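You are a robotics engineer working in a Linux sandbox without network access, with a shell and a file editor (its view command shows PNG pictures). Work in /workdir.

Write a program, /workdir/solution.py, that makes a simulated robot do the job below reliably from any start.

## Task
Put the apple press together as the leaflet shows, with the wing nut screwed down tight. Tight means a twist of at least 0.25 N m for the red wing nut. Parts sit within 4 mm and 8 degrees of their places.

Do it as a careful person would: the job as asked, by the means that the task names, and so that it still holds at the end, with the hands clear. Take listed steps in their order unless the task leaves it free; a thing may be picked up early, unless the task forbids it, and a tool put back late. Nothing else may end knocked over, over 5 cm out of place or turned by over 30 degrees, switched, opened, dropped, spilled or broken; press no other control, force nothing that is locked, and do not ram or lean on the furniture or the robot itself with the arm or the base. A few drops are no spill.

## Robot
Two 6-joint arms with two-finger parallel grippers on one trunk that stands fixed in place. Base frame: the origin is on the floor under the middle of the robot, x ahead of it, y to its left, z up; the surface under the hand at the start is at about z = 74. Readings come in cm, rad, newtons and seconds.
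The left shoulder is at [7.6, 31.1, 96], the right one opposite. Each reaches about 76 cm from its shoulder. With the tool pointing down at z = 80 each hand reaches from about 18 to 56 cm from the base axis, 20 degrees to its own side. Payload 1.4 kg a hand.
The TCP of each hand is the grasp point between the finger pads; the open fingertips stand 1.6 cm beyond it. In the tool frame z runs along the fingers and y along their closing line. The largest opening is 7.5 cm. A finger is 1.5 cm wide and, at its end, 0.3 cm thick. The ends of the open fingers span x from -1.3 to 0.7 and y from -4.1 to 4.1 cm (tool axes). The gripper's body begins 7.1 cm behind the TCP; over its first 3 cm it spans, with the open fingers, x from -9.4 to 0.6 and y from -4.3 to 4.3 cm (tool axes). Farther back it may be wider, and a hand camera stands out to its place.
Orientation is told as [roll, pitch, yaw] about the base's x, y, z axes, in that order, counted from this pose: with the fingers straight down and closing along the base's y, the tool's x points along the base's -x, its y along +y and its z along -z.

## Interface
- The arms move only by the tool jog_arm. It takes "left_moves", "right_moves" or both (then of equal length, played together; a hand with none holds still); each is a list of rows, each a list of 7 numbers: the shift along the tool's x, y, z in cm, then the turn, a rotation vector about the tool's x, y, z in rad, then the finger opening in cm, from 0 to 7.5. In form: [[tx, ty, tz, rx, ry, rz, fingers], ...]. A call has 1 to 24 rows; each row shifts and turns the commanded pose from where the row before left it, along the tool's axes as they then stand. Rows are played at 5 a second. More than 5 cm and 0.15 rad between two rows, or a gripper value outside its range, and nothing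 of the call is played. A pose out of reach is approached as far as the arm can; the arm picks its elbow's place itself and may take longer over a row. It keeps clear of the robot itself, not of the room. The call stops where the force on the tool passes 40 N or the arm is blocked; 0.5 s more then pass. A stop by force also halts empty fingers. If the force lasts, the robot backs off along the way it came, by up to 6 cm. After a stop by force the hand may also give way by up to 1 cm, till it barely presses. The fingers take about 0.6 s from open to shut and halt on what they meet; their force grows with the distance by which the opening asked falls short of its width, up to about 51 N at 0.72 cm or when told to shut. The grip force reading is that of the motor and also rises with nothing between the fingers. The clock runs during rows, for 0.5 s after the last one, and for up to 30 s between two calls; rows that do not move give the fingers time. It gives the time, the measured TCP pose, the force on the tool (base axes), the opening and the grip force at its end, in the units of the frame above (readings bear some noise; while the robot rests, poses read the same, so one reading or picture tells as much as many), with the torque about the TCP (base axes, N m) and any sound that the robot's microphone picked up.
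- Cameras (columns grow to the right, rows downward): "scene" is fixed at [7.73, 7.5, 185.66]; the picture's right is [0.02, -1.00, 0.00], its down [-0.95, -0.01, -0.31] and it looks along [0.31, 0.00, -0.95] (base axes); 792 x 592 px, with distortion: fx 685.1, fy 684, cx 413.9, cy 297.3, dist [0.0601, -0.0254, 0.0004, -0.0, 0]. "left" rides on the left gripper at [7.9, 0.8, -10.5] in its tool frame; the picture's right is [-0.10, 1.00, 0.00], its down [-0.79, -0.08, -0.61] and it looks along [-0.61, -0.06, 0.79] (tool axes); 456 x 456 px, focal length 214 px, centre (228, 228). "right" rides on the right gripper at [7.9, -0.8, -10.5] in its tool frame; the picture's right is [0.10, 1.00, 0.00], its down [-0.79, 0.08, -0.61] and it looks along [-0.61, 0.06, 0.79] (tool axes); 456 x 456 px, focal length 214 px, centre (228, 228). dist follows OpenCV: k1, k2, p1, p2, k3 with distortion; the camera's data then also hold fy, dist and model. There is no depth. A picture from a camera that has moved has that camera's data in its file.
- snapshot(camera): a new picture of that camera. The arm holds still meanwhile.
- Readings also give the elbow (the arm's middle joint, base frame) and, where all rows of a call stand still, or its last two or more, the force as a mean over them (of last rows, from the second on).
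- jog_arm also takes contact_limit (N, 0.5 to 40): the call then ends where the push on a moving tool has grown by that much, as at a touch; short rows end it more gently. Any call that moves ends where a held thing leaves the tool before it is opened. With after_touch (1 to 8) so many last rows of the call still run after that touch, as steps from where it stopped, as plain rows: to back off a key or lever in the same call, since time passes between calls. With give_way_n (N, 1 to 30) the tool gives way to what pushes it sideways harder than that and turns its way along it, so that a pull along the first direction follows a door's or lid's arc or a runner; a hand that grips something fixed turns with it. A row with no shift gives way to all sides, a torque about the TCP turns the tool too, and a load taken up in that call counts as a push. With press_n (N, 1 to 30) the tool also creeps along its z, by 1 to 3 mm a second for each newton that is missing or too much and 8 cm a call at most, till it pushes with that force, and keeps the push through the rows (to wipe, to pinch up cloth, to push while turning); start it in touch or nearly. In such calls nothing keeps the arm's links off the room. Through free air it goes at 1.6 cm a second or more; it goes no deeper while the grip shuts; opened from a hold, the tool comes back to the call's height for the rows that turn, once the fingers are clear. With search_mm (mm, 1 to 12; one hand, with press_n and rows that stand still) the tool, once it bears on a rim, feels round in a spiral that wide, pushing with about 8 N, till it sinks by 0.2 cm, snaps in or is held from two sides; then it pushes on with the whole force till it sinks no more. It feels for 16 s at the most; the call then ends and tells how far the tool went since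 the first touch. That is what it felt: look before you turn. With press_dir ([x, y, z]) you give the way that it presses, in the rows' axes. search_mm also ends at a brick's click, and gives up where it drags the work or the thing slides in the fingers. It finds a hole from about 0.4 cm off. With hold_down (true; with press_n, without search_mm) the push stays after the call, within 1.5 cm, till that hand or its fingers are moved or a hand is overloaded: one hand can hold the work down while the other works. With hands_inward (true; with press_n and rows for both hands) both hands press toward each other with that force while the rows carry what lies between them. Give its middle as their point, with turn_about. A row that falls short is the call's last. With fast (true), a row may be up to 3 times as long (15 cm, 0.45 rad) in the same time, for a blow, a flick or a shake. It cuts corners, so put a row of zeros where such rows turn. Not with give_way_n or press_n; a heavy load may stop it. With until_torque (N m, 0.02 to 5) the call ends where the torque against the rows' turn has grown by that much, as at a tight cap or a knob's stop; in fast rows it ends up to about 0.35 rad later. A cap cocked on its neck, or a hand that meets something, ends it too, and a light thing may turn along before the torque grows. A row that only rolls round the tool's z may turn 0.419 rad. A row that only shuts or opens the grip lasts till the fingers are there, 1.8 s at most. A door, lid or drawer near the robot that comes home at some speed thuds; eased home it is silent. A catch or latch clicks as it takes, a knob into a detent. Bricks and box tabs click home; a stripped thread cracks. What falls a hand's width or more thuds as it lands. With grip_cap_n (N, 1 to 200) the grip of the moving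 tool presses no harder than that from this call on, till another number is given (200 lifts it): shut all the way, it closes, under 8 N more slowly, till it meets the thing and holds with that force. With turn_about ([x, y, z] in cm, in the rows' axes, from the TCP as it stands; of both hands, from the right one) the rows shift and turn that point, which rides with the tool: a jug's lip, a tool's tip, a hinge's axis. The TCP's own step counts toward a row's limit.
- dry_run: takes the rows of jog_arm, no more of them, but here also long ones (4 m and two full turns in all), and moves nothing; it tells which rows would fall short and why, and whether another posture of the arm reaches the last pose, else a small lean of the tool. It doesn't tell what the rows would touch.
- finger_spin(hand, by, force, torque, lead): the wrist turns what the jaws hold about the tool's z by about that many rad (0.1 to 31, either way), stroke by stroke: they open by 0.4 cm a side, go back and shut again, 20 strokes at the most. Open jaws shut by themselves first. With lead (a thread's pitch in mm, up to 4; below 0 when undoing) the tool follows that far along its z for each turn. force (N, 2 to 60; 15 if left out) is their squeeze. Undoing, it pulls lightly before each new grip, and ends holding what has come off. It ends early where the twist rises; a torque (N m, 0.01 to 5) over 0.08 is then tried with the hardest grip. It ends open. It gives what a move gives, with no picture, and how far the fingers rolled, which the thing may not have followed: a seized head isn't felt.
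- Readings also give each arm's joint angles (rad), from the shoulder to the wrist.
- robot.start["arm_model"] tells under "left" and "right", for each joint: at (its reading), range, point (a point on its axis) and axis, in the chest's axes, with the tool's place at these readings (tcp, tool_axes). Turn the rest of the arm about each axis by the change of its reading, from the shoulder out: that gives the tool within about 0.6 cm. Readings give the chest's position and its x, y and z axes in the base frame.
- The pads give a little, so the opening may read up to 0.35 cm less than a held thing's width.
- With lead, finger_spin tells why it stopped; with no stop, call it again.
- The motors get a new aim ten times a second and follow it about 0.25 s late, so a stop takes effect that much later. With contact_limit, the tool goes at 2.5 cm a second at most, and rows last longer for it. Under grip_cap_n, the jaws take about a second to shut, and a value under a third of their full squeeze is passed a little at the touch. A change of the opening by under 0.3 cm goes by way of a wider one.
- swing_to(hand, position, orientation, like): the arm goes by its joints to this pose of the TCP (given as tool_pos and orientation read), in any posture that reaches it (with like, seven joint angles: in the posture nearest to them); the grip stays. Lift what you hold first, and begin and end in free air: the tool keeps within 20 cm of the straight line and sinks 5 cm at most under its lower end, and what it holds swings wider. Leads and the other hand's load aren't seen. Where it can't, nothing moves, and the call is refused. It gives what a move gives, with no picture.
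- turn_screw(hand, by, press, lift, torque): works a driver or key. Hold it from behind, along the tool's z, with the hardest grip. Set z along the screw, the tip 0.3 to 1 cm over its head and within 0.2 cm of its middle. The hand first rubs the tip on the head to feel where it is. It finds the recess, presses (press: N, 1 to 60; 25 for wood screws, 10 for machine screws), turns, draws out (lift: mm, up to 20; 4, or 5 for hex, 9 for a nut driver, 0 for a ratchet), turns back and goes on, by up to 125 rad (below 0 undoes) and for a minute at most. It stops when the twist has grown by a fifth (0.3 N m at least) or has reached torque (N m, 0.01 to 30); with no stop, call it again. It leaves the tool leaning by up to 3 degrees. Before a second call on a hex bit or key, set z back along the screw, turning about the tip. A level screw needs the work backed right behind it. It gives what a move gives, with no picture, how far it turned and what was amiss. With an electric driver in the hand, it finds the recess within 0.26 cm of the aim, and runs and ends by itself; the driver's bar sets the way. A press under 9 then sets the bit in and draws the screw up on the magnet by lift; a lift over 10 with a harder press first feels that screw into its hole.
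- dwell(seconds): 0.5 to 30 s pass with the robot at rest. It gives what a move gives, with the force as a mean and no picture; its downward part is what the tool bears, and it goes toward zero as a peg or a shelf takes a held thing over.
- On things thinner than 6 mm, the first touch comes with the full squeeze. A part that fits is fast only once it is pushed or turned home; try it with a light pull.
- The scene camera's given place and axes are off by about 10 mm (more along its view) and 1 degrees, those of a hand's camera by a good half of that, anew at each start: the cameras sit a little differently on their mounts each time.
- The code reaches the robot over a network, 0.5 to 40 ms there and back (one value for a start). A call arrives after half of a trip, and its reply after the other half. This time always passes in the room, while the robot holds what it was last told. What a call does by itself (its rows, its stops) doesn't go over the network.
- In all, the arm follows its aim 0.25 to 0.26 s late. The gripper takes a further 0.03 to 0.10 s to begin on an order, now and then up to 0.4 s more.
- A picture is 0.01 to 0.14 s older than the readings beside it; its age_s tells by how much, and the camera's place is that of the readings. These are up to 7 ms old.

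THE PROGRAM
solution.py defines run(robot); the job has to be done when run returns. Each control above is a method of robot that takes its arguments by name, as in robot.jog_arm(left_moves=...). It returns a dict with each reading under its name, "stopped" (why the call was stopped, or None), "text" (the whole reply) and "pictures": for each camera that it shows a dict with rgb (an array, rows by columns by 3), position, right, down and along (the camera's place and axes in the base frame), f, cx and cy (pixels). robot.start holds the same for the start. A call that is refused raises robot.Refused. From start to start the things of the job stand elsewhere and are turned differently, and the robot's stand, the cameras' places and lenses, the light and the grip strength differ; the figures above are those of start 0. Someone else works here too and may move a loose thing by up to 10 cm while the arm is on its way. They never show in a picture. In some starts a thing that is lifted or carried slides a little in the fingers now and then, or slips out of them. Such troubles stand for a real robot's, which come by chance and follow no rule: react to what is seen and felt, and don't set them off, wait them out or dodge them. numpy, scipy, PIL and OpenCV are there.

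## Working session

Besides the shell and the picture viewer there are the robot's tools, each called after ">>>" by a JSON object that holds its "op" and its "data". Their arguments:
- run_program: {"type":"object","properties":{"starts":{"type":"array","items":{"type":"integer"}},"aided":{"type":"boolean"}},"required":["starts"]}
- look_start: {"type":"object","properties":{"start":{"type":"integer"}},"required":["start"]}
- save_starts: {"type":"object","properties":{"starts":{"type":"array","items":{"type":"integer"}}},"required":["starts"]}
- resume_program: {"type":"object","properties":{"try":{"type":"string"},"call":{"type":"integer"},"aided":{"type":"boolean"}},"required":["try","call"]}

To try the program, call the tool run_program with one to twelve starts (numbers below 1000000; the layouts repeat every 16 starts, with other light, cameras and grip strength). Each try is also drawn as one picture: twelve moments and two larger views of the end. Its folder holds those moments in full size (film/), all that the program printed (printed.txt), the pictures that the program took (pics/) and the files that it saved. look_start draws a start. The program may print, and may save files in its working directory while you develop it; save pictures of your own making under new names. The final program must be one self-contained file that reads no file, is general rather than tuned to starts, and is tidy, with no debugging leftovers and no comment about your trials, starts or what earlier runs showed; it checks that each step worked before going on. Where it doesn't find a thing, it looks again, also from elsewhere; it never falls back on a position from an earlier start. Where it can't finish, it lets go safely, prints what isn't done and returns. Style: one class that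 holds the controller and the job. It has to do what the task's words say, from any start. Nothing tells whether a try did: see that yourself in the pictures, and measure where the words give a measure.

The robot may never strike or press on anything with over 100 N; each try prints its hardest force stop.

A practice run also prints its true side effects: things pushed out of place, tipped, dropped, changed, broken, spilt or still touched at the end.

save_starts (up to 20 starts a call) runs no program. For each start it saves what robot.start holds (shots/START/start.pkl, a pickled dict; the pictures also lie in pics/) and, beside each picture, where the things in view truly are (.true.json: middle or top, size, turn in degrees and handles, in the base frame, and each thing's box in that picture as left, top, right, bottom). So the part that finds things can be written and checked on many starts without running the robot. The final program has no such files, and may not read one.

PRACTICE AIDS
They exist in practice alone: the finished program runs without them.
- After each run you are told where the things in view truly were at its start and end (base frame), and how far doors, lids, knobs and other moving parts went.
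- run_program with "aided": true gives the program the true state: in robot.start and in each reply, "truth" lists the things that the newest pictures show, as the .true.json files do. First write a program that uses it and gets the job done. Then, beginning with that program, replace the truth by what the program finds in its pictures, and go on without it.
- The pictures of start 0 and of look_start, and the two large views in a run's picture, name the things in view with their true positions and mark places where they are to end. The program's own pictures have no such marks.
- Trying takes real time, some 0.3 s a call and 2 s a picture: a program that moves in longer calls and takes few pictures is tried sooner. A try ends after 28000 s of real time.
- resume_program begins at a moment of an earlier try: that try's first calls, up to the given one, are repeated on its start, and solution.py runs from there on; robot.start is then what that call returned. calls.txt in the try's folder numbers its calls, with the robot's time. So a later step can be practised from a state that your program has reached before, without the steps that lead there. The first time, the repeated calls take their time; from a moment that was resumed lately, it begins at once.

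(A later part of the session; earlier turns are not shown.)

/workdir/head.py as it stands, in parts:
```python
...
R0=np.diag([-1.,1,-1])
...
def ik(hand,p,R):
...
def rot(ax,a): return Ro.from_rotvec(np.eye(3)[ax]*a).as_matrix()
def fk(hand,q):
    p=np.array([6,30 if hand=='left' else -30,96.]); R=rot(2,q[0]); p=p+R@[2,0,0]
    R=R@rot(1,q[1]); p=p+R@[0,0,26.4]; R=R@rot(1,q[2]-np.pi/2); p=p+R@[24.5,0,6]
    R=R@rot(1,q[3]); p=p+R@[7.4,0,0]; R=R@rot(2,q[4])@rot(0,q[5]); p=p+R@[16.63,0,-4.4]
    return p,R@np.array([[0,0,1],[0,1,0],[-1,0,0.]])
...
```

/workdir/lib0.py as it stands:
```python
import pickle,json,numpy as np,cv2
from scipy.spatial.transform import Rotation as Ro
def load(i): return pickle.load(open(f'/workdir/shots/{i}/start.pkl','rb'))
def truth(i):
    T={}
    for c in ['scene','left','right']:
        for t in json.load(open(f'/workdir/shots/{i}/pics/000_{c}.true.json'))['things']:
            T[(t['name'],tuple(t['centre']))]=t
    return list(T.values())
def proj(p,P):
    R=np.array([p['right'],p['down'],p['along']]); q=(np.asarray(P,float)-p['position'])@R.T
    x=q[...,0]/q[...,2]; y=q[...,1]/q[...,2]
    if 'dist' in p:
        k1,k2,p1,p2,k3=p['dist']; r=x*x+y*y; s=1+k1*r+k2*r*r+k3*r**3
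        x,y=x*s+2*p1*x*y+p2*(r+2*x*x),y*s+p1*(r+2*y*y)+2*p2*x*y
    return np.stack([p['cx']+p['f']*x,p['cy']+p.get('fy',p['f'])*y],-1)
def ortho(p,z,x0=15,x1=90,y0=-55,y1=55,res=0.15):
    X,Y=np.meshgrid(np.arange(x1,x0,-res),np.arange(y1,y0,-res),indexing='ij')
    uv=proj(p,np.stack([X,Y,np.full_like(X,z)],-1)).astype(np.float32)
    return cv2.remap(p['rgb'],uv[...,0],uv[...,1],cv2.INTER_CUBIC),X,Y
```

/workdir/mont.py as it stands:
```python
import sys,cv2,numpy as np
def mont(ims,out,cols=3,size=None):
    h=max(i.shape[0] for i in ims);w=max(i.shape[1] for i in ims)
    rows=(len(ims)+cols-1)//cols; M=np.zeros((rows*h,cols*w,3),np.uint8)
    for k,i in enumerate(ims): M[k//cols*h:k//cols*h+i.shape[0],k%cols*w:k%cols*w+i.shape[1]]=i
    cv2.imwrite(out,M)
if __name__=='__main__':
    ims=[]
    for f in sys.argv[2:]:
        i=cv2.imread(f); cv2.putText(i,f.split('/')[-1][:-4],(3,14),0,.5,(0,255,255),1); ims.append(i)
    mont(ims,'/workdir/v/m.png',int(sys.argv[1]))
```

>>> {"op": "run_program", "data": {"starts": [10], "aided": true}}

```text
start 10: the program ran to its end; ended at 90 s after 73 calls; force stops 0; side effects: none; picture: runs/005_start10/film.png
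truly, at the start (base frame, cm): beech stave middle [36.9, 31.0, 80.0], turned -89.0 degrees; beech stave middle [37.0, 26.8, 80.0], turned -89.0 degrees; beech stave middle [37.1, 22.6, 80.0], turned -89.0 degrees; beech stave middle [37.2, 18.4, 80.0], turned -89.0 degrees; beech stave middle [37.3, 14.2, 80.0], turned -89.0 degrees; beech stave middle [30.9, 30.9, 80.0], turned -89.0 degrees; beech stave middle [31.0, 26.7, 80.0], turned -89.0 degrees; beech stave middle [31.1, 22.5, 80.0], turned -89.0 degrees; beech stave middle [31.2, 18.3, 80.0], turned -89.0 degrees; beech stave middle [31.3, 14.1, 80.0], turned -89.0 degrees; steel hoop middle [52.0, 30.2, 74.9], turned 20.0 degrees; round pressing plate middle [35.9, -26.3, 76.1], turned 32.0 degrees; spacer block middle [50.6, -22.9, 75.7], turned 118.0 degrees; spacer block middle [63.7, -33.2, 75.7], turned 124.0 degrees; brass thrust collar middle [45.8, 17.3, 74.6], turned 175.0 degrees; red wing nut middle [47.2, -36.0, 75.5], turned 45.0 degrees
truly, at the end (base frame, cm): beech stave middle [37.2, 18.4, 80.0], turned -89.0 degrees; beech stave middle [37.3, 14.2, 80.0], turned -89.0 degrees; beech stave middle [31.1, 22.5, 80.0], turned -89.0 degrees; beech stave middle [31.2, 18.3, 80.0], turned -89.0 degrees; beech stave middle [31.3, 14.1, 80.0], turned -89.0 degrees; steel hoop middle [52.0, 30.2, 74.9], turned 20.0 degrees; round pressing plate middle [35.9, -26.3, 76.1], turned 32.0 degrees; spacer block middle [50.6, -22.9, 75.7], turned 118.0 degrees; spacer block middle [63.7, -33.2, 75.7], turned 124.0 degrees; brass thrust collar middle [45.8, 17.3, 74.6], turned 175.0 degrees; red wing nut middle [47.2, -36.0, 75.5], turned 45.0 degrees; green press base middle [43.2, -3.5, 82.9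], turned -90.0 degrees; stave stand middle [34.1, 22.5, 75.4], turned -89.0 degrees; press leaflet middle [71.9, -5.2, 87.3], turned -91.0 degrees
r [ 1.1  0.   4.6 -2.6  4.5  3.4] F [3.1, -1.9, 1.6] w 7.5 0.1 None
left t 48.3 pos [37.68 -1.09 95.66] err [ 0.24 -0.02  0.02] qerr [  4.5  -3.    4.5 -12.3  -5.   11.3] F [-3.9, 4.4, -2.1] w 7.5 0.1 None
left t 50.9 pos [43.19  2.24 95.3 ] err [-0.05  0.07 -0.09] qerr [-0.6  2.  -0.4  2.9  4.1 -5.2] F [1.9, -2.0, 0.9] w 7.5 0.0 None
left t 52.3 pos [42.59  0.98 95.93] err [0.09 0.01 0.14] qerr [ 3.1  0.2 -5.5  2.9 -5.9  5.4] F [-3.9, 4.0, -2.1] w 7.5 0.0 None
left t 54.9 pos [37.89 -1.58 94.8 ] err [ 0.06  0.03 -0.22] qerr [ 2.8  3.3  3.2 -4.7 -5.   6.2] F [-0.9, 1.2, -1.0] w 7.5 0.1 None
left t 56.4 pos [38.61 -4.82 95.06] err [-0.04  0.18 -0.25] qerr [  2.7  -7.4  23.2 -11.3  -3.2   5.3] F [1.3, -1.2, 0.4] w 7.5 0.2 None
left t 58.4 pos [41.21 -1.48 94.88] err [ 0.03  0.12 -0.2 ] qerr [-0.   3.2  2.3  0.5  7.7 -4.1] F [2.7, -2.2, 0.5] w 7.5 0.0 None
left t 60.0 pos [38.74 -0.37 95.89] err [-0.02  0.22 -0.14] qerr [-0.  -2.   7.7 -0.8  7.6  6.4] F [3.1, -3.0, 0.5] w 7.5 0.0 None
left t 61.8 pos [41.06  0.74 96.4 ] err [-0.01  0.04 -0.19] qerr [-1.5  4.8 -0.8  2.2  6.3 -4. ] F [2.8, -2.5, 1.1] w 7.5 0.0 None
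left t 65.0 pos [36.07 -5.63 95.95] err [ 0.   -0.02 -0.04] qerr [  1.   -8.5  15.8 -15.4  -3.8   5.3] F [0.9, -1.1, 0.8] w 7.5 0.0 None
left t 66.6 pos [40.   -4.41 95.45] err [ 0.13  0.1  -0.08] qerr [  1.   -8.8  19.  -15.1   7.6  -4. ] F [-3.2, 4.9, -2.5] w 7.5 0.1 None
left t 70.8 pos [ 35.03  45.08 102.  ] err [0.03 0.08 0.  ] qerr [ -1.8   4.3  -5.1   1.9   9.1 -10. ] F [2.0, 0.4, 1.9] w 7.5 0.1 None
right t 74.1 pos [ 47.35  -9.94 121.66] err [-0.65  0.06 -0.34] qerr [ 12.  -20.9  26.4  -0.6 -11.1  -1.5] F [2.4, 0.8, 1.6] w 7.5 0.1 None
right t 76.1 pos [ 47.36  -9.95 121.67] err [-0.64  0.05 -0.33] qerr [  9.9 -20.9  26.1  -0.2  -6.   -1.7] F [0.8, -0.3, -0.9] w 0.0 42.0 None
right t 79.5 pos [ 48.01 -10.07 121.79] err [ 0.01 -0.07 -0.21] qerr [-1.  -0.8  3.   3.7 -1.3 -1.9] F [2.8, 2.8, 2.1] w 0.0 42.1 None
right t 83.5 pos [ 41.96  -4.97 100.17] err [-0.04  0.03  0.17] qerr [-0.  -6.3  3.4 -2.7  1.7  6. ] F [-4.1, -2.5, -2.5] w 0.0 42.0 None
left t 87.0 pos [ 42.15  13.95 103.95] err [ 0.15 -0.05 -0.05] qerr [ -2.1   1.3  -0.7 -11.1   4.4 -15.5] F [3.0, 0.4, 1.6] w 7.5 0.1 None
left t 88.4 pos [ 39.72  10.76 110.17] err [-0.28 -0.24  0.17] qerr [-8.4 -9.1  5.7 -4.8  1.8 -9. ] F [3.9, 0.1, 3.0] w 7.5 0.0 None
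left t 89.8 pos [ 34.04   9.94 103.04] err [ 0.04 -0.06  0.04] qerr [-3.5 -1.6  0.2 -5.2  6.5 -7. ] F [2.8, 0.2, 1.1] w 7.5 0.0 None
```

```bash
cd /workdir; python3 - <<'E'
from lib0 import *
from head import *
from mont import mont
L=pickle.load(open('runs/005_start10/log.pkl','rb'))
ims=[]
for l in L:
    if l['tag'][0]!='g': continue
    p=l['pic'];P=np.array(l['read']['right_tool_pos']);R=Ro.from_euler('xyz',l['read']['right_orientation']).as_matrix()@R0
    im=p['rgb']; im=(255*(im/255.)**0.5).astype(np.uint8)
    # resample on the tool plane facing the camera
    v=R.T@(p['position']-P); k=1 if abs(v[1])>abs(v[0]) else 0
    a,b=np.meshgrid(np.arange(-14,14,.055),np.arange(-22,4,.055))
    Q=np.zeros(a.shape+(3,));Q[...,1-k]=a;Q[...,2]=b
    if k==0: Q[...,0]=-2
    uv=proj(p,P+Q@R.T).astype(np.float32); o=cv2.remap(im,uv[...,0],uv[...,1],cv2.INTER_CUBIC)[...,::-1].copy()
    for x in range(-14,15,2): cv2.line(o,(int((x+14)/.055),0),(int((x+14)/.055),8),(0,255,255)); cv2.putText(o,str(x),(int((x+14)/.055)-5,20),0,.35,(0,255,255))
    for z in range(-22,5,2): cv2.putText(o,str(z),(0,int((z+22)/.055)+3),0,.35,(0,255,255))
    for x in range(-14,15,2):
        for z in range(-22,5,2): cv2.circle(o,(int((x+14)/.055),int((z+22)/.055)),1,(0,0,255) if x or z else (0,255,0),-1)
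    cv2.putText(o,str(v.round(0)),(200,460),0,.5,(0,255,0)); ims.append(o)
mont(ims,'v/m.png')
E
```

```text
(no output)
```

View /workdir/v/m.png

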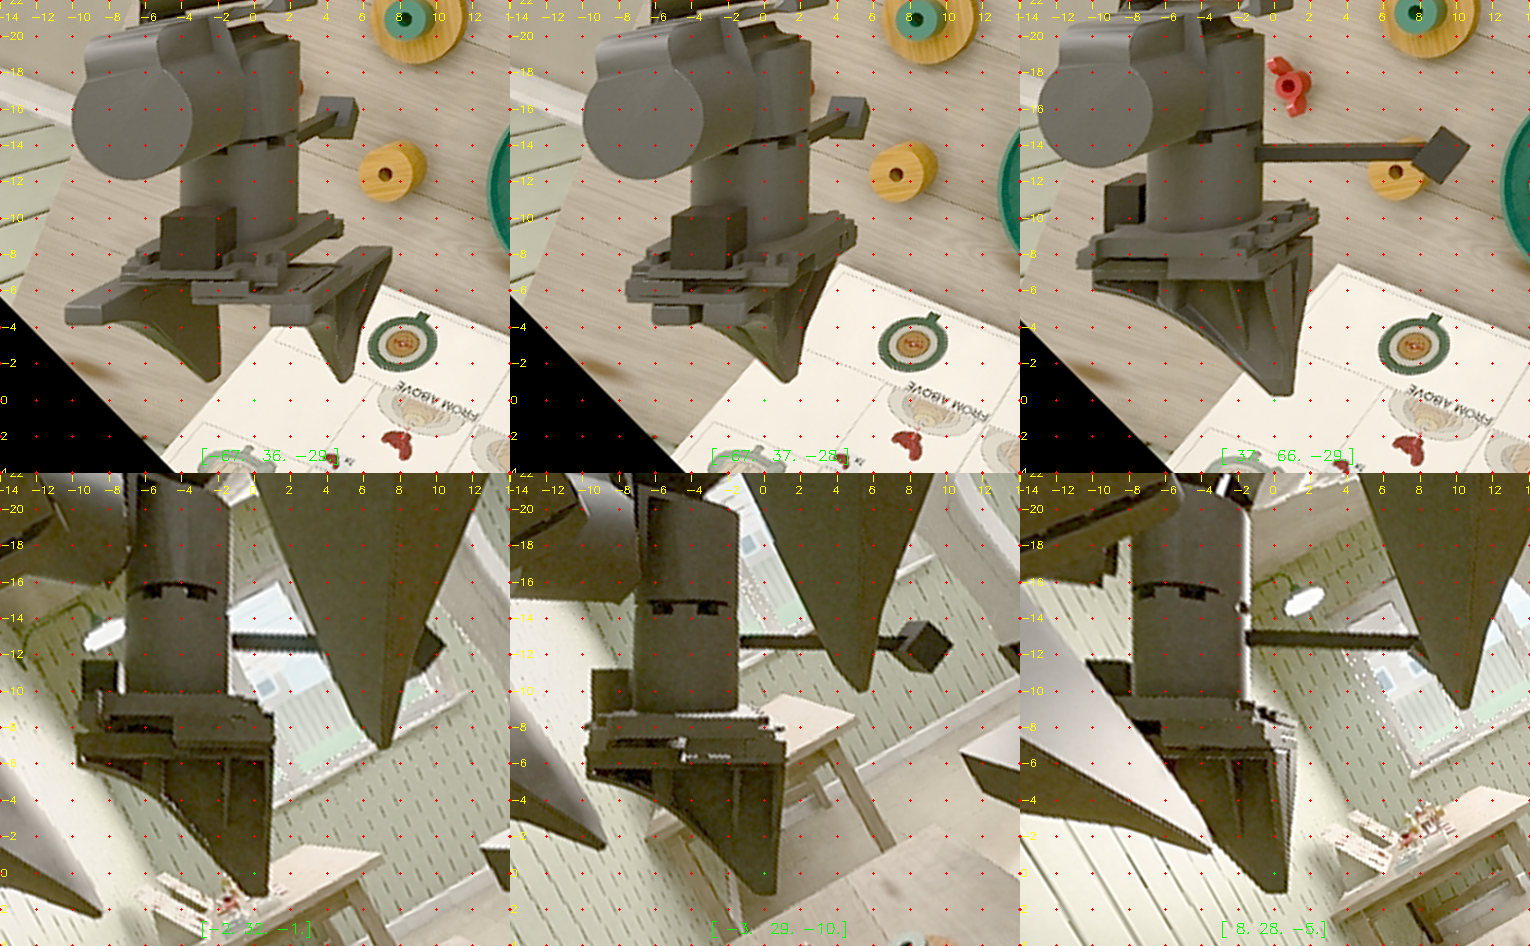

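```bash
cd /workdir
cat > vis0.py <<'E'
from lib0 import *
from head import *
from mont import mont
class Cam:
    def __init__(s,p):
        s.c=np.array(p['position'],float); U,_,V=np.linalg.svd(np.array([p['right'],p['down'],p['along']]).T); s.R=U@V
        s.f=p['f'];s.cx=p['cx']-.5;s.cy=p['cy']-.5; s.rgb=p['rgb']
    def proj(s,P,c=None,R=None):
        q=(P-(s.c if c is None else c))@(s.R if R is None else R)
        return np.stack([s.cx+s.f*q[...,0]/q[...,2],s.cy+s.f*q[...,1]/q[...,2]],-1)
def seg(a,b,d,n,m=.12):
    t=np.linspace(m,1-m,n)[:,None]; a=np.array(a,float);b=np.array(b,float)
    T=(b-a)/np.linalg.norm(b-a)
    return np.hstack([a+(b-a)*t,np.tile(T,(n,1)),np.tile(d,(n,1))])
def circ(c,r,n,sign=1,a0=0,a1=2*np.pi):
    a=np.linspace(a0,a1,n,endpoint=False); e=np.stack([np.cos(a),np.sin(a),0*a],1)
    return np.hstack([c+r*e,np.cross([0,0,1],e),-sign*e])
def ring(d):
    E=[];t=np.tan(np.pi/10); z=np.array([0,0,d['z']])
    for k in range(10):
        a=np.pi/2+k*np.pi/5; e=np.array([np.cos(a),np.sin(a),0]); u=np.array([-e[1],e[0],0])
        for r,h,s in((d['ro'],d['ro']*t,-1),(d['ri'],d['ri']*t,1),(d['so'],d['sw'],1),(d['si'],d['sw'],-1)):
            E.append(seg(z+r*e-h*u,z+r*e+h*u,s*e,6))
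        for s in(1,-1): E.append(seg(z+d['si']*e+s*d['sw']*u,z+d['so']*e+s*d['sw']*u,s*u,3,.3))
    return np.vstack(E)
def normals(cam,E,c=None,R=None):
    uv=cam.proj(E[:,:3],c,R); t=cam.proj(E[:,:3]+.01*E[:,3:6],c,R)-uv; t/=np.linalg.norm(t,axis=1)[:,None]
    n=np.stack([-t[:,1],t[:,0]],1); d=cam.proj(E[:,:3]+.01*E[:,6:9],c,R)-uv
    return uv,n*np.sign((n*d).sum(1))[:,None]
def samp(F,p): 
    sh=p.shape[:-1]; p=p.reshape(-1,p.shape[-2],2).astype(np.float32)
    return cv2.remap(F,p[...,0],p[...,1],cv2.INTER_CUBIC,borderMode=cv2.BORDER_REPLICATE).reshape(sh)
def search(F,uv,n,reach):
    s=np.arange(-reach-.75,reach+.76,.25); t=np.stack([-n[:,1],n[:,0]],1)
    v=sum(samp(F,uv[:,None]+s[None,:,None]*n[:,None]+k*t[:,None]) for k in(-.7,0,.7))/3
    g=v[:,4:]-v[:,:-4]; s=s[2:-2]; k=np.argmax(g[:,1:-1],1)+1; i=np.arange(len(k))
    a,b,c=g[i,k-1],g[i,k],g[i,k+1]; ok=(b>a)&(b>=c)
    return s[k]+.25*np.clip(.5*(a-c)/np.minimum(a-2*b+c,-1e-6),-1,1),b*ok
def coarse(F,uv,n,reach):
    G=cv2.GaussianBlur(F,(0,0),1.); gx=cv2.Sobel(G,-1,1,0)/8;gy=cv2.Sobel(G,-1,0,1)/8
    m=np.hypot(gx,gy)+6; gx/=m;gy/=m
    sh=np.arange(-reach,reach+1); best=(-1e9,)
    S=np.stack(np.meshgrid(sh,sh),-1).reshape(-1,2); c=uv.mean(0)
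    for a in(-.06,0,.06):
      for sc in(.95,1,1.05):
        A=sc*np.array([[np.cos(a),-np.sin(a)],[np.sin(a),np.cos(a)]]); u=(uv-c)@A.T+c
        p=np.clip(np.rint(u).astype(int)[None]+S[:,None],0,F.shape[0]-1)
        v=(gx[p[...,1],p[...,0]]*n[:,0]+gy[p[...,1],p[...,0]]*n[:,1]).mean(1); k=v.argmax()
        if v[k]>best[0]: best=(v[k],u+S[k])
    return best
def move(cam,x): return cam.c+x[:3],Ro.from_rotvec(x[3:]).as_matrix()@cam.R
def fitcam(cam,E,F,reach=30):
    from scipy.optimize import least_squares
    uv,n=normals(cam,E); ok=(uv>3).all(1)&(uv<452).all(1)
    sc,u=coarse(F,uv[ok][::2],n[ok][::2],reach); sig=np.array([1,1,1,.06,.06,.06])
    x=least_squares(lambda x:np.r_[(cam.proj(E[ok][::2,:3],*move(cam,x))-u).ravel()/6,x/sig],np.zeros(6)).x
    for r in(3,2,1.5,1.25,1.25):
        uv,n=normals(cam,E,*move(cam,x)); o,g=search(F,uv,n,r); ok=(g>6)&(uv>3).all(1)&(uv<452).all(1); q=uv+o[:,None]*n
        res=least_squares(lambda x:np.r_[((cam.proj(E[ok,:3],*move(cam,x))-q[ok])*n[ok]).sum(1)/.4,x/sig],x,loss='cauchy');x=res.x
    return x,ok,q,n,np.median(abs(res.fun))*.4,sc
def draw(cam,E,c,R,z=3,box=None,col=(0,0,255),im=None):
    uv=cam.proj(E[:,:3],c,R)
    if im is None: im=cv2.resize(cam.rgb[...,::-1],None,fx=z,fy=z,interpolation=cv2.INTER_CUBIC)
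    for p in uv:
        if np.isfinite(p).all() and abs(p).max()<3000: cv2.circle(im,tuple(((p+.5)*z*8-4).astype(int).tolist()),8,col,-1,cv2.LINE_AA,3)
    return im
E
cat > b1.py <<'E'
from vis0 import *
from scipy.optimize import least_squares
L=[l for l in pickle.load(open('runs/005_start10/log.pkl','rb')) if l['tag']=='base']
B=np.array([44.5,-3.5,0]); d=dict(z=79.,ro=6.8,ri=4.8,so=6.45,si=5.15,sw=1.45)
def model(d):
    E=ring(d);E[:,:3]+=B;return E
for it in range(2):
    fits=[]
    for l in L:
        cam=Cam(l['pic']);F=cam.rgb[...,0].astype(np.float32)
        x,ok,q,n,e,sc=fitcam(cam,model(d),F); fits.append((cam,x,ok,q,n))
        if it: print(l['cam'],x[:3].round(2),np.degrees(x[3:]).round(2),ok.sum(),round(e,3),round(sc,2))
    keys=['ri','so','si','sw']
    def f(v):
        E=model({**d,**dict(zip(keys,v))})
        return np.concatenate([((c.proj(E[ok,:3],*move(c,x))-q[ok])*n[ok]).sum(1)/.3 for c,x,ok,q,n in fits])
    v=least_squares(f,[d[k] for k in keys],loss='cauchy').x; d.update(zip(keys,v)); print(d)
pickle.dump((d,[f[1] for f in fits]),open('b1.pkl','wb'))
ims=[]
for k in (0,3,15,20):
    cam,x=fits[k][:2];E=model(d);im=draw(cam,E,*move(cam,x),z=4); u=(cam.proj(B+[0,0,81],*move(cam,x))*4).astype(int)
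    u=np.clip(u,380,1824-380);ims.append(im[u[1]-380:u[1]+380,u[0]-380:u[0]+380])
mont(ims,'v/m.png',2)
E
time python3 b1.py
```

```text
{'z': 79.0, 'ro': 6.8, 'ri': np.float64(4.823523875263778), 'so': np.float64(6.442237307245029), 'si': np.float64(5.1668030768815765), 'sw': np.float64(1.4339106475770516)}
right [-0.33  0.67 -0.04] [-1.05 -0.14  0.26] 290 0.06 0.77
right [-0.75  0.49 -0.12] [-1.23 -0.21  0.02] 291 0.073 0.7
right [-0.28  0.83 -0.2 ] [-0.89 -0.09  0.39] 294 0.056 0.74
right [-0.77  0.57 -0.03] [-1.36 -0.15  0.25] 289 0.067 0.73
right [-0.43  0.74 -0.02] [-1.14 -0.24  0.43] 291 0.059 0.74
right [-0.56  0.53 -0.1 ] [-1.07 -0.09 -0.03] 293 0.063 0.75
right [-0.47  0.78 -0.25] [-0.95 -0.21  0.29] 292 0.077 0.75
right [-0.12  0.71 -0.12] [-0.98 -0.18  0.18] 292 0.063 0.73
right [-0.72  0.37 -0.04] [-1.48 -0.14 -0.03] 287 0.063 0.76
right [-0.52  0.63 -0.07] [-1.21 -0.1   0.39] 295 0.07 0.77
right [-0.83  0.28 -0.01] [-1.61 -0.14  0.29] 290 0.086 0.77
right [-0.78  0.33  0.08] [-1.63 -0.12  0.38] 287 0.062 0.75
right [-0.14  0.76 -0.31] [-0.82 -0.22  0.11] 291 0.063 0.75
right [-0.81  0.49 -0.03] [-1.36 -0.18  0.28] 293 0.057 0.77
left [ 0.59 -0.12 -0.7 ] [ 2.02  0.83 -0.73] 290 0.065 0.65
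left [ 0.71  0.19 -0.79] [ 1.52  1.34 -0.77] 293 0.072 0.71
left [ 0.41 -0.34 -0.59] [ 2.15  0.54 -0.58] 289 0.071 0.79
left [ 0.48 -0.22 -0.64] [ 2.02  0.62 -0.43] 290 0.069 0.73
left [ 0.55 -0.2  -0.7 ] [ 2.06  0.83 -0.58] 290 0.064 0.71
left [ 0.11 -0.45 -0.62] [ 1.93  0.05 -0.53] 292 0.085 0.84
left [ 0.25 -0.34 -0.65] [ 1.9   0.19 -0.46] 291 0.063 0.81
left [ 0.69  0.   -0.76] [ 2.09  0.98 -0.43] 290 0.072 0.67
left [ 0.79  0.05 -0.84] [ 2.01  1.19 -0.42] 291 0.075 0.71
left [ 0.51 -0.27 -0.78] [ 2.08  0.71 -0.6 ] 290 0.078 0.68
left [ 0.58 -0.17 -0.67] [ 2.2   0.83 -0.61] 289 0.073 0.74
left [ 0.36 -0.34 -0.66] [ 2.23  0.48 -0.5 ] 289 0.075 0.81
left [ 0.77  0.31 -0.77] [ 1.92  1.35 -0.22] 291 0.068 0.65
left [ 0.8   0.17 -0.81] [ 1.85  1.23 -0.46] 290 0.08 0.73
{'z': 79.0, 'ro': 6.8, 'ri': np.float64(4.827179488563332), 'so': np.float64(6.446941977256438), 'si': np.float64(5.170753681524864), 'sw': np.float64(1.434938392841701)}
real	0m7.794s
user	0m7.324s
sys	0m0.387s
```

View /workdir/v/m.png

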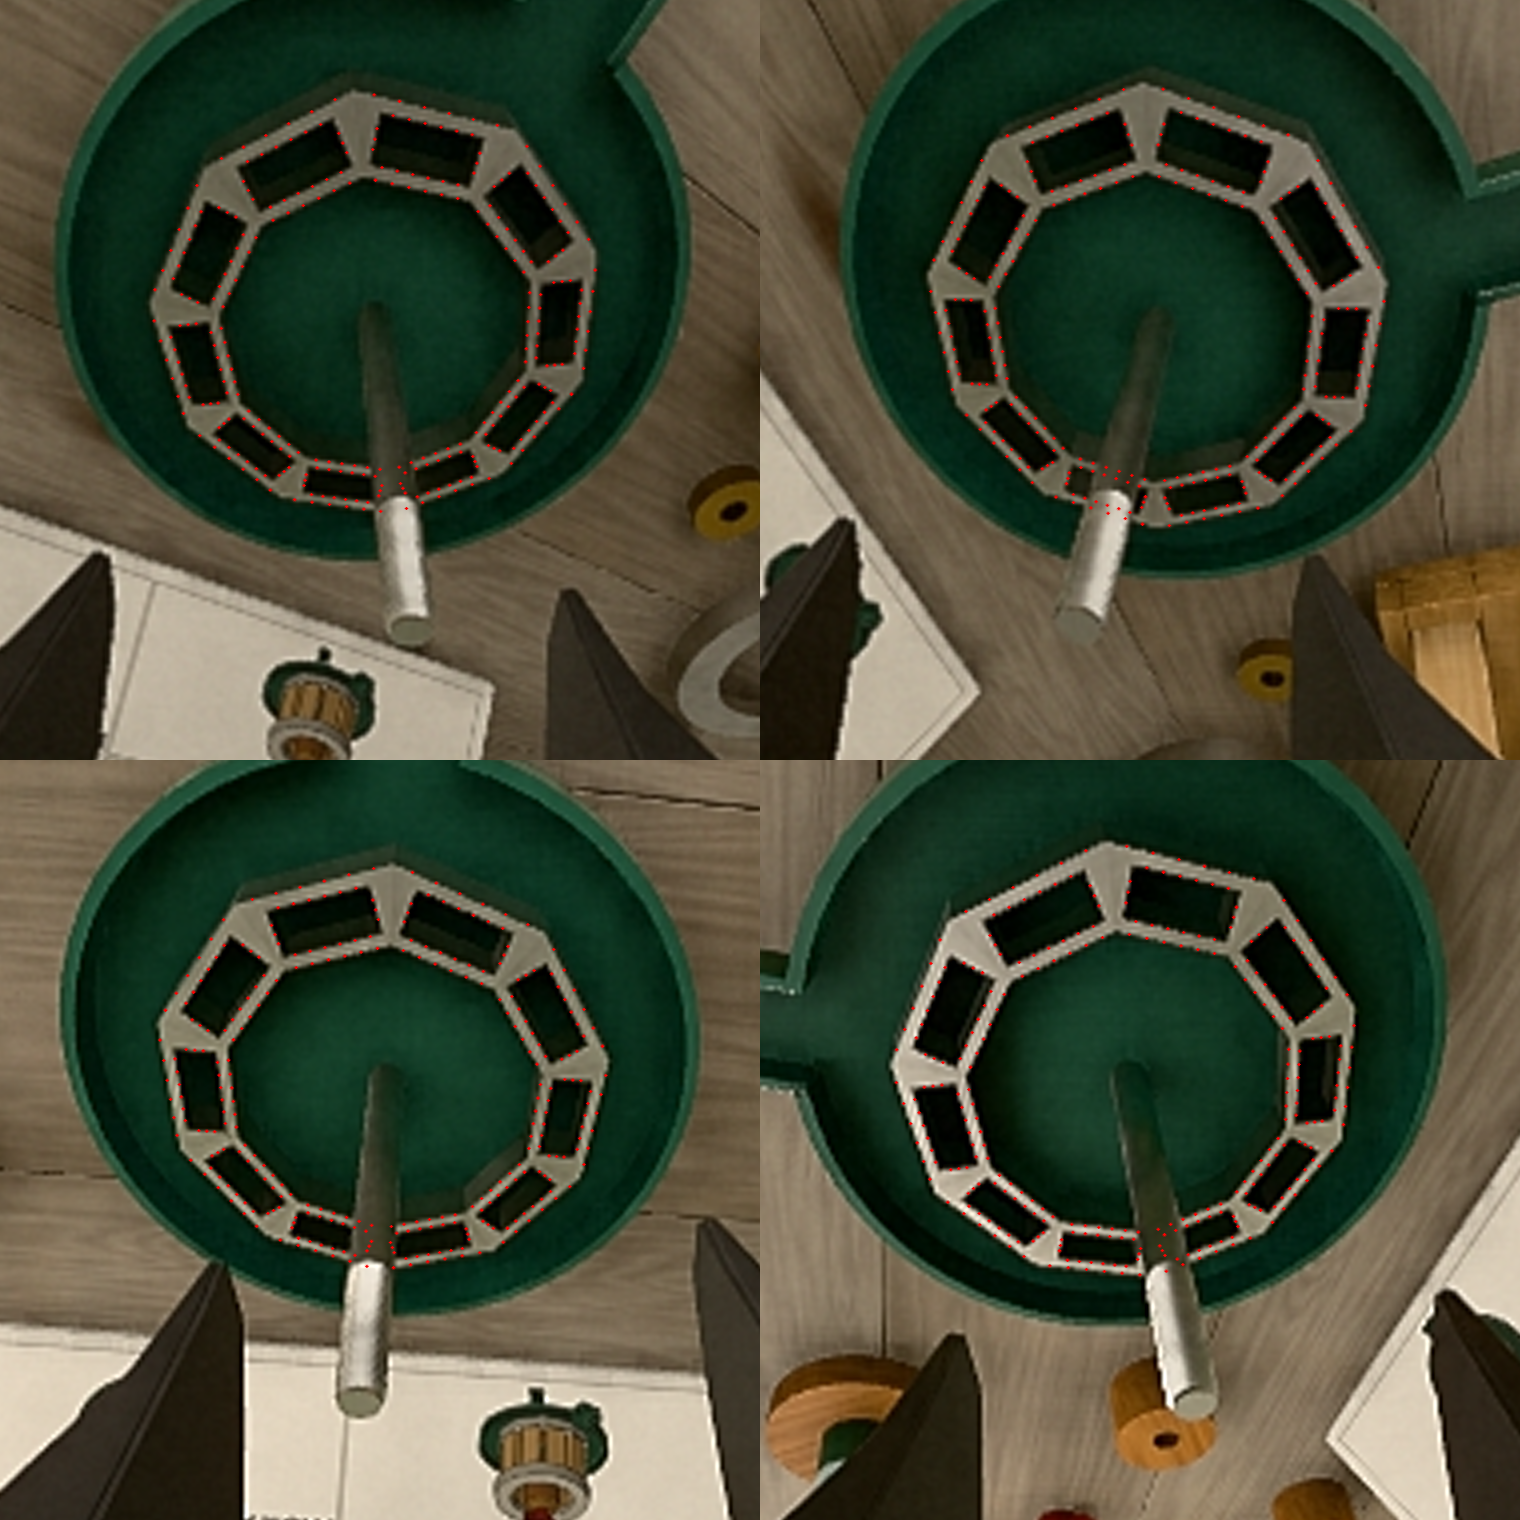

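```bash
cd /workdir; cat > b2.py <<'E'
from vis0 import *
from scipy.optimize import least_squares
L=[l for l in pickle.load(open('runs/005_start10/log.pkl','rb')) if l['tag']=='base']
B=np.array([44.5,-3.5,0]); d,X=pickle.load(open('b1.pkl','rb'))
cams=[]
for l,x in zip(L,X):
    c=Cam(l['pic']); c.c,c.R=move(c,x); cams.append(c)
# plane sweep: mean rectified picture at a height
def rect(z,half,res,sel=cams,ctr=(0,0)):
    a,b=np.meshgrid(np.arange(half,-half,-res),np.arange(half,-half,-res),indexing='ij')
    P=B+np.stack([a+ctr[0],b+ctr[1],0*a+z],-1); o=[]
    for c in sel:
        uv=c.proj(P).astype(np.float32); o.append(cv2.remap(c.rgb,uv[...,0],uv[...,1],cv2.INTER_CUBIC).astype(float))
    return np.array(o)
def fitc(ctr,r,z,sign,sel,ch=0,free=(2,3)):
    v=np.array([*ctr,r,z],float);free=list(free)
    for reach in(3,2,1.5,1):
        M=[]
        for c in cams:
            E=circ(B+[v[0],v[1],v[3]],v[2],90,sign); uv,n=normals(c,E); o,g=search(c.rgb[...,ch].astype(np.float32),uv,n,reach)
            ok=(g>4)&(uv>3).all(1)&(uv<452).all(1)&sel(c,E); M.append((c,ok,uv+o[:,None]*n,n))
        def f(w):
            u=v.copy();u[free]=w;E=circ(B+[u[0],u[1],u[3]],u[2],90,sign)
            return np.concatenate([((c.proj(E[ok,:3])-q[ok])*n[ok]).sum(1)/.3 for c,ok,q,n in M])
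        r=least_squares(f,v[free],loss='cauchy');v[free]=r.x
    return v,np.median(abs(r.fun))*.3,len(r.fun)
far=lambda c,E:((E[:,:3]-c.c)*(E[:,:3]-B-[0,0,1]*E[:,:3]))[:,:2].sum(1)>0
print('rim out',fitc((0,0),9.9,79.3,-1,far))
print('rim in',fitc((0,0),9.5,79.3,-1,lambda c,E:E[:,0]>40,1))
ims=[]
for z in(91.2,91.6,92.0,92.4): 
    o=rect(z,1.5,.01); ims.append(np.median(o,0).astype(np.uint8)[...,::-1])
for z in(77.2,77.5,77.8,78.1):
    o=rect(z,1.5,.01); ims.append((2.5*np.median(o,0)).clip(0,255).astype(np.uint8)[...,::-1])
for z in(74.6,75,75.4,75.8):
    o=rect(z,3,.02,ctr=(45.8-44.5,17.3+3.5)); ims.append((np.median(o,0)).clip(0,255).astype(np.uint8)[...,::-1])
mont(ims,'v/m.png',4)
# error model
def fkc(h,q,v):
    g=np.r_[0,np.sin(q[1]),np.cos(q[1]+q[2]-np.pi/2),np.cos(q[1]+q[2]+q[3]-np.pi/2),0,0]
    p,R=fk(h,q+v[:6]); 
    return p,R
for h in('right','left'):
    D=[]
    for l,c in zip(L,cams):
        if l['cam']!=h: continue
        p=np.array(l['read'][h+'_tool_pos']);R=Ro.from_euler('xyz',l['read'][h+'_orientation']).as_matrix()@R0
        c0=Cam(l['pic']); D.append((ik(h,p,R)[2],R.T@(c0.c-p),R.T@c0.R,c))
    print(h,np.mean([a[1] for a in D],0),np.std([a[1] for a in D],0))
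    def f(v):
        o=[]
        for q,t,Q,c in D:
            p,R=fkc(h,q,v); cc=p+R@(t+v[6:9]); Rc=R@Ro.from_rotvec(v[9:12]).as_matrix()@Q
            tgt=B+[0,0,79]+[0,0,v[12]]
            o.append(np.r_[(Rc.T@(tgt-cc)-c.R.T@(B+[0,0,79]-c.c))/.1,Ro.from_matrix(Rc@c.R.T).as_rotvec()/.003])
        return np.r_[np.ravel(o),v/np.r_[[.03]*6,[.4]*3,[.01]*3,.3]]
    r=least_squares(f,np.zeros(13));print(np.degrees(r.x[:6]),r.x[6:9],np.degrees(r.x[9:12]),r.x[12]);e=r.fun[:-13].reshape(-1,6)*np.r_[[1]*3,[.17]*3];print(e.std(0))
E
time python3 b2.py
```

```text
rim out (array([ 0.   ,  0.   ,  9.903, 78.784]), np.float64(0.0721346377466351), 1654)
rim in (array([ 0.   ,  0.   ,  9.497, 78.785]), np.float64(0.06612599310901073), 1519)
right [  7.893  -0.689 -10.497] [0.039 0.024 0.025]
[ 0.458 -0.076  1.061 -0.821 -1.334  0.249] [-0.192  0.652 -0.363] [-0.353  0.354 -0.252] 0.12388124036827401
[0.762 0.538 0.319 0.054 0.065 0.119]
left [  7.91    0.695 -10.532] [0.044 0.025 0.019]
[ 0.244  0.658  0.608 -0.086  0.332  0.907] [-0.555 -0.233  0.189] [-0.526  0.657  0.189] 0.09251237574161762
[0.705 0.481 0.36  0.08  0.033 0.095]
real	0m4.119s
user	0m2.841s
sys	0m0.860s
```

View /workdir/v/m.png

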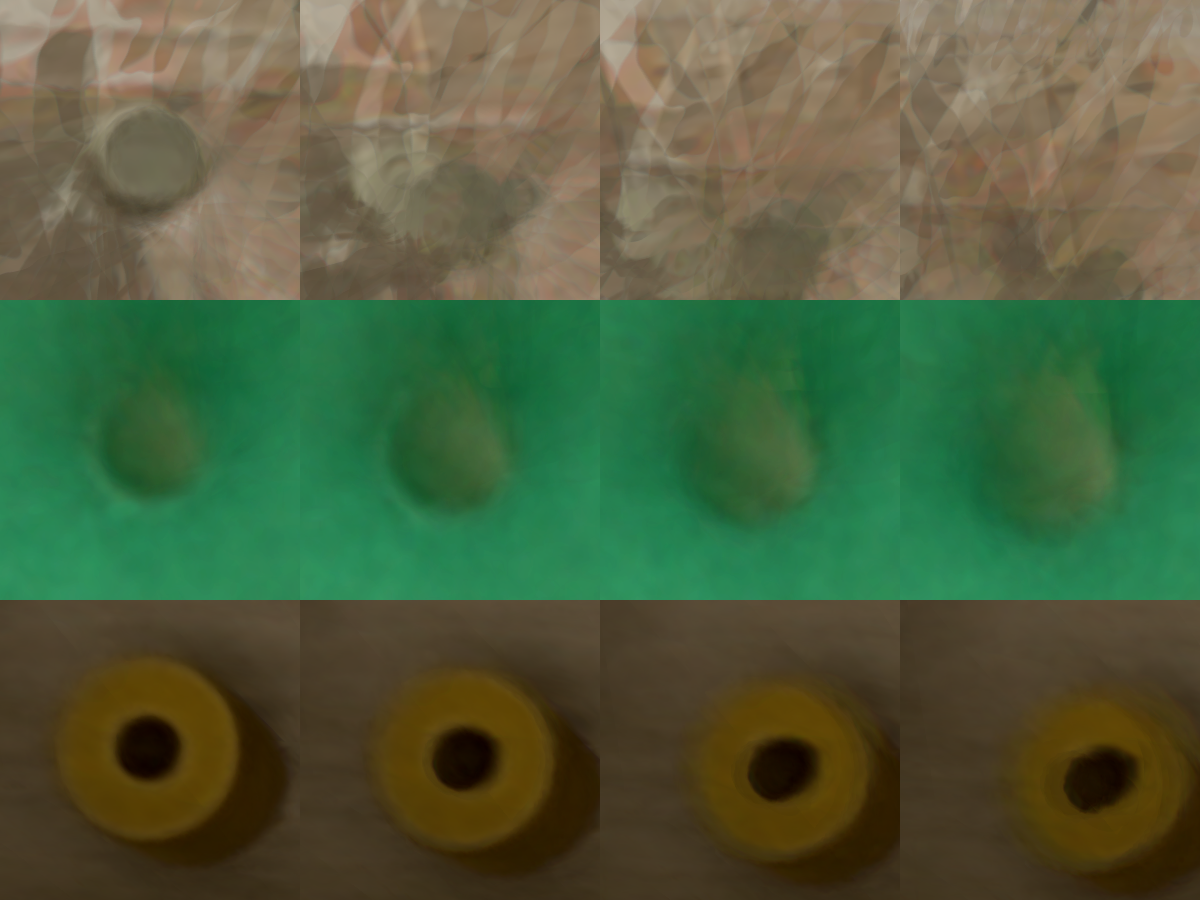

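```bash
cd /workdir
cat > b3.py <<'E'
from vis0 import *
from scipy.optimize import least_squares
for l in pickle.load(open('runs/005_start10/log.pkl','rb')):
    for t in l['truth']:
        if 'leaf' in t['name']: T=t
print(T)
out={}
for i in range(16):
    s=load(i);p=dict(s['pictures']['scene']); tr=[t for t in json.load(open(f'shots/{i}/pics/000_scene.true.json'))['things'] if 'box' in t and t['name'] in('beech stave','spacer block','steel hoop','brass thrust collar')]
    P=np.array([t['centre'] for t in tr]);U=np.array([[(t['box'][0]+t['box'][2])/2,(t['box'][1]+t['box'][3])/2] for t in tr])
    def cam(x):
        R=Ro.from_rotvec(x[3:]).as_matrix();return {**p,'position':p['position']+x[:3],**{k:R@p[k] for k in('right','down','along')}}
    x=least_squares(lambda x:np.r_[(proj(cam(x),P)-U).ravel(),x/[1,1,1,.017,.017,.017]],np.zeros(6),loss='cauchy').x
    im,X,Y=ortho(cam(x),79.5,res=.1); F=im[...,0].astype(np.float32)
    best=(0,)
    for yaw in range(-18,18,2):
        K=np.zeros((161,161),np.float32);E=ring(dict(z=0,ro=6.8,ri=4.8,so=6.45,si=5.15,sw=1.45));Rz=rot(2,np.radians(yaw))
        for sg in(1,-1):
            q=(E[:,:3]+sg*.17*E[:,6:9])@Rz.T; np.add.at(K,((80-q[:,0]*10).round().astype(int),(80-q[:,1]*10).round().astype(int)),sg)
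        c=cv2.filter2D(F,-1,K);k=np.unravel_index(c.argmax(),c.shape)
        if c[k]>best[0]:best=(c[k],X[k].round(1),Y[k].round(1),yaw)
    out[i]=tuple(map(float,best[1:]));print(i,out[i],x[:3].round(1),np.degrees(x[3:]).round(1))
    if i==0: ims=[]
    im,X,Y=ortho(cam(x),74,x0=10,x1=100,y0=-62,y1=62,res=.33);cv2.putText(im,str(i),(3,14),0,.5,(255,255,0));ims.append(im[...,::-1])
mont(ims,'v/m.png',4)
json.dump(out,open('bases.json','w'))
E
python3 b3.py
```

```text
Traceback (most recent call last):
  File "/workdir/b3.py", line 6, in <module>
    print(T)
          ^
NameError: name 'T' is not defined. Did you mean: 't'?
```

View /workdir/v/m.png

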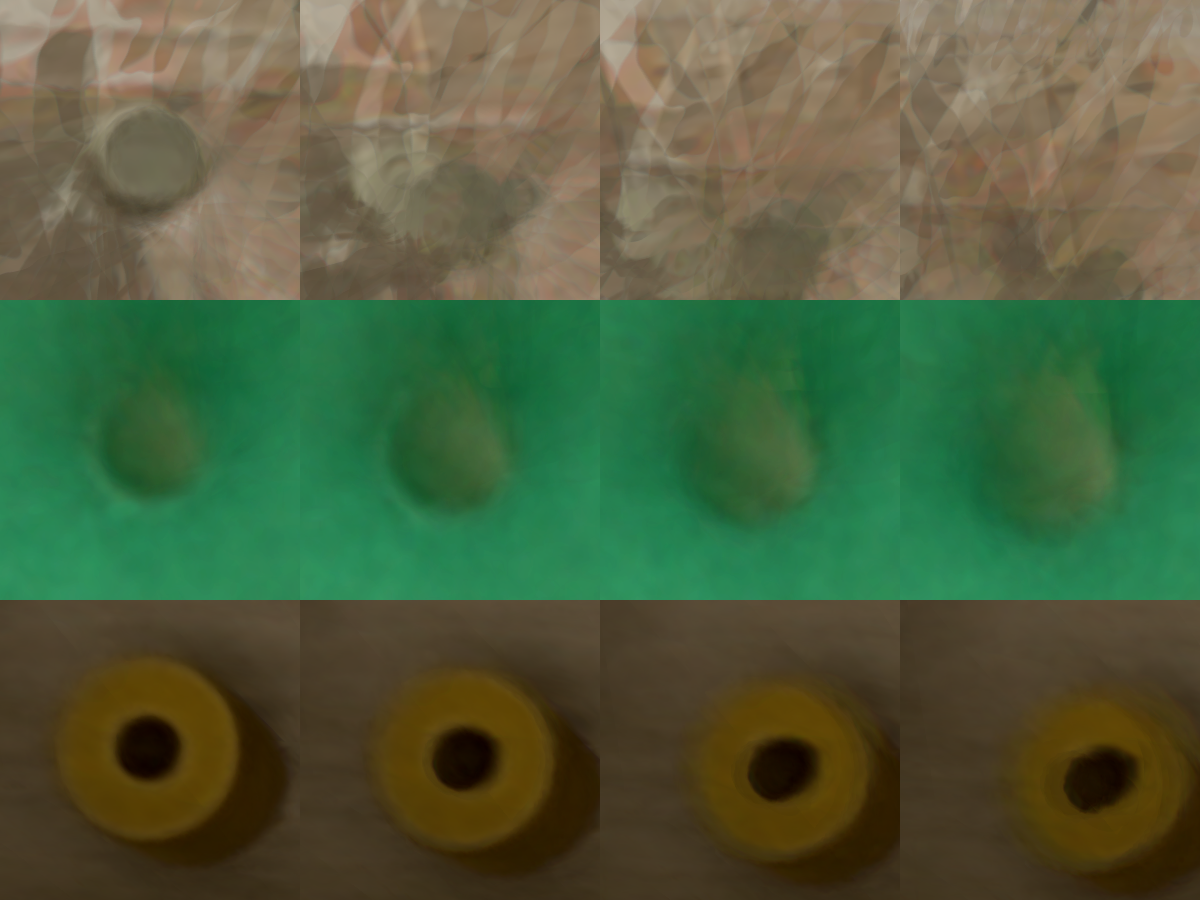

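```bash
cd /workdir; sed -i '3,6d' b3.py; python3 b3.py
```

```text
0 (49.4, -3.5, 0.0) [-0.1 -0.3 -1.5] [-0.3 -1.1  0.7]
1 (59.3, 6.1, 0.0) [ 0.3  0.  -0.4] [-0.7 -0.1 -0.1]
2 (54.5, -8.6, 0.0) [-0.1 -0.1  1. ] [-0.4 -0.2  1.2]
3 (49.4, -3.4, 0.0) [-0.  0. -0.] [-0.3 -0.6 -1.9]
4 (59.6, -3.5, 0.0) [-0.5  0.1  0.5] [-0.2  1.  -0.1]
5 (54.5, -3.4, 0.0) [ 0.3 -0.3 -1. ] [-0.7 -0.8  0.3]
6 (54.4, 11.4, 0.0) [-0.2  0.2 -1.5] [-0.5 -0.9  0.2]
7 (49.5, -3.5, 0.0) [-0.6  0.1  0.2] [-0.4  0.   0.5]
8 (59.6, 1.5, 0.0) [ 0.4  0.2 -1.2] [ 0.5 -0.1  1.3]
9 (49.4, 1.5, 0.0) [-0.3  0.2 -0.2] [ 0.2  1.4 -0.5]
10 (44.5, -3.4, 0.0) [-1.8  1.   1.7] [ 0.3 -0.9  0.4]
11 (54.4, 11.6, 0.0) [-0.7  0.2  0.8] [-0.1 -0.2  0. ]
12 (44.5, -3.2, 0.0) [-0.4  0.  -0.2] [-0.   1.3 -0.8]
13 (44.5, -3.4, 0.0) [-0.9  0.3 -0.2] [0.6 0.5 0.2]
14 (49.5, -3.8, -2.0) [ 0.1  0.4 -0.8] [-1.  -0.6  0.1]
15 (49.5, -3.5, 0.0) [-0.3  0.4  0.4] [ 0.1 -0.9 -0.6]
```

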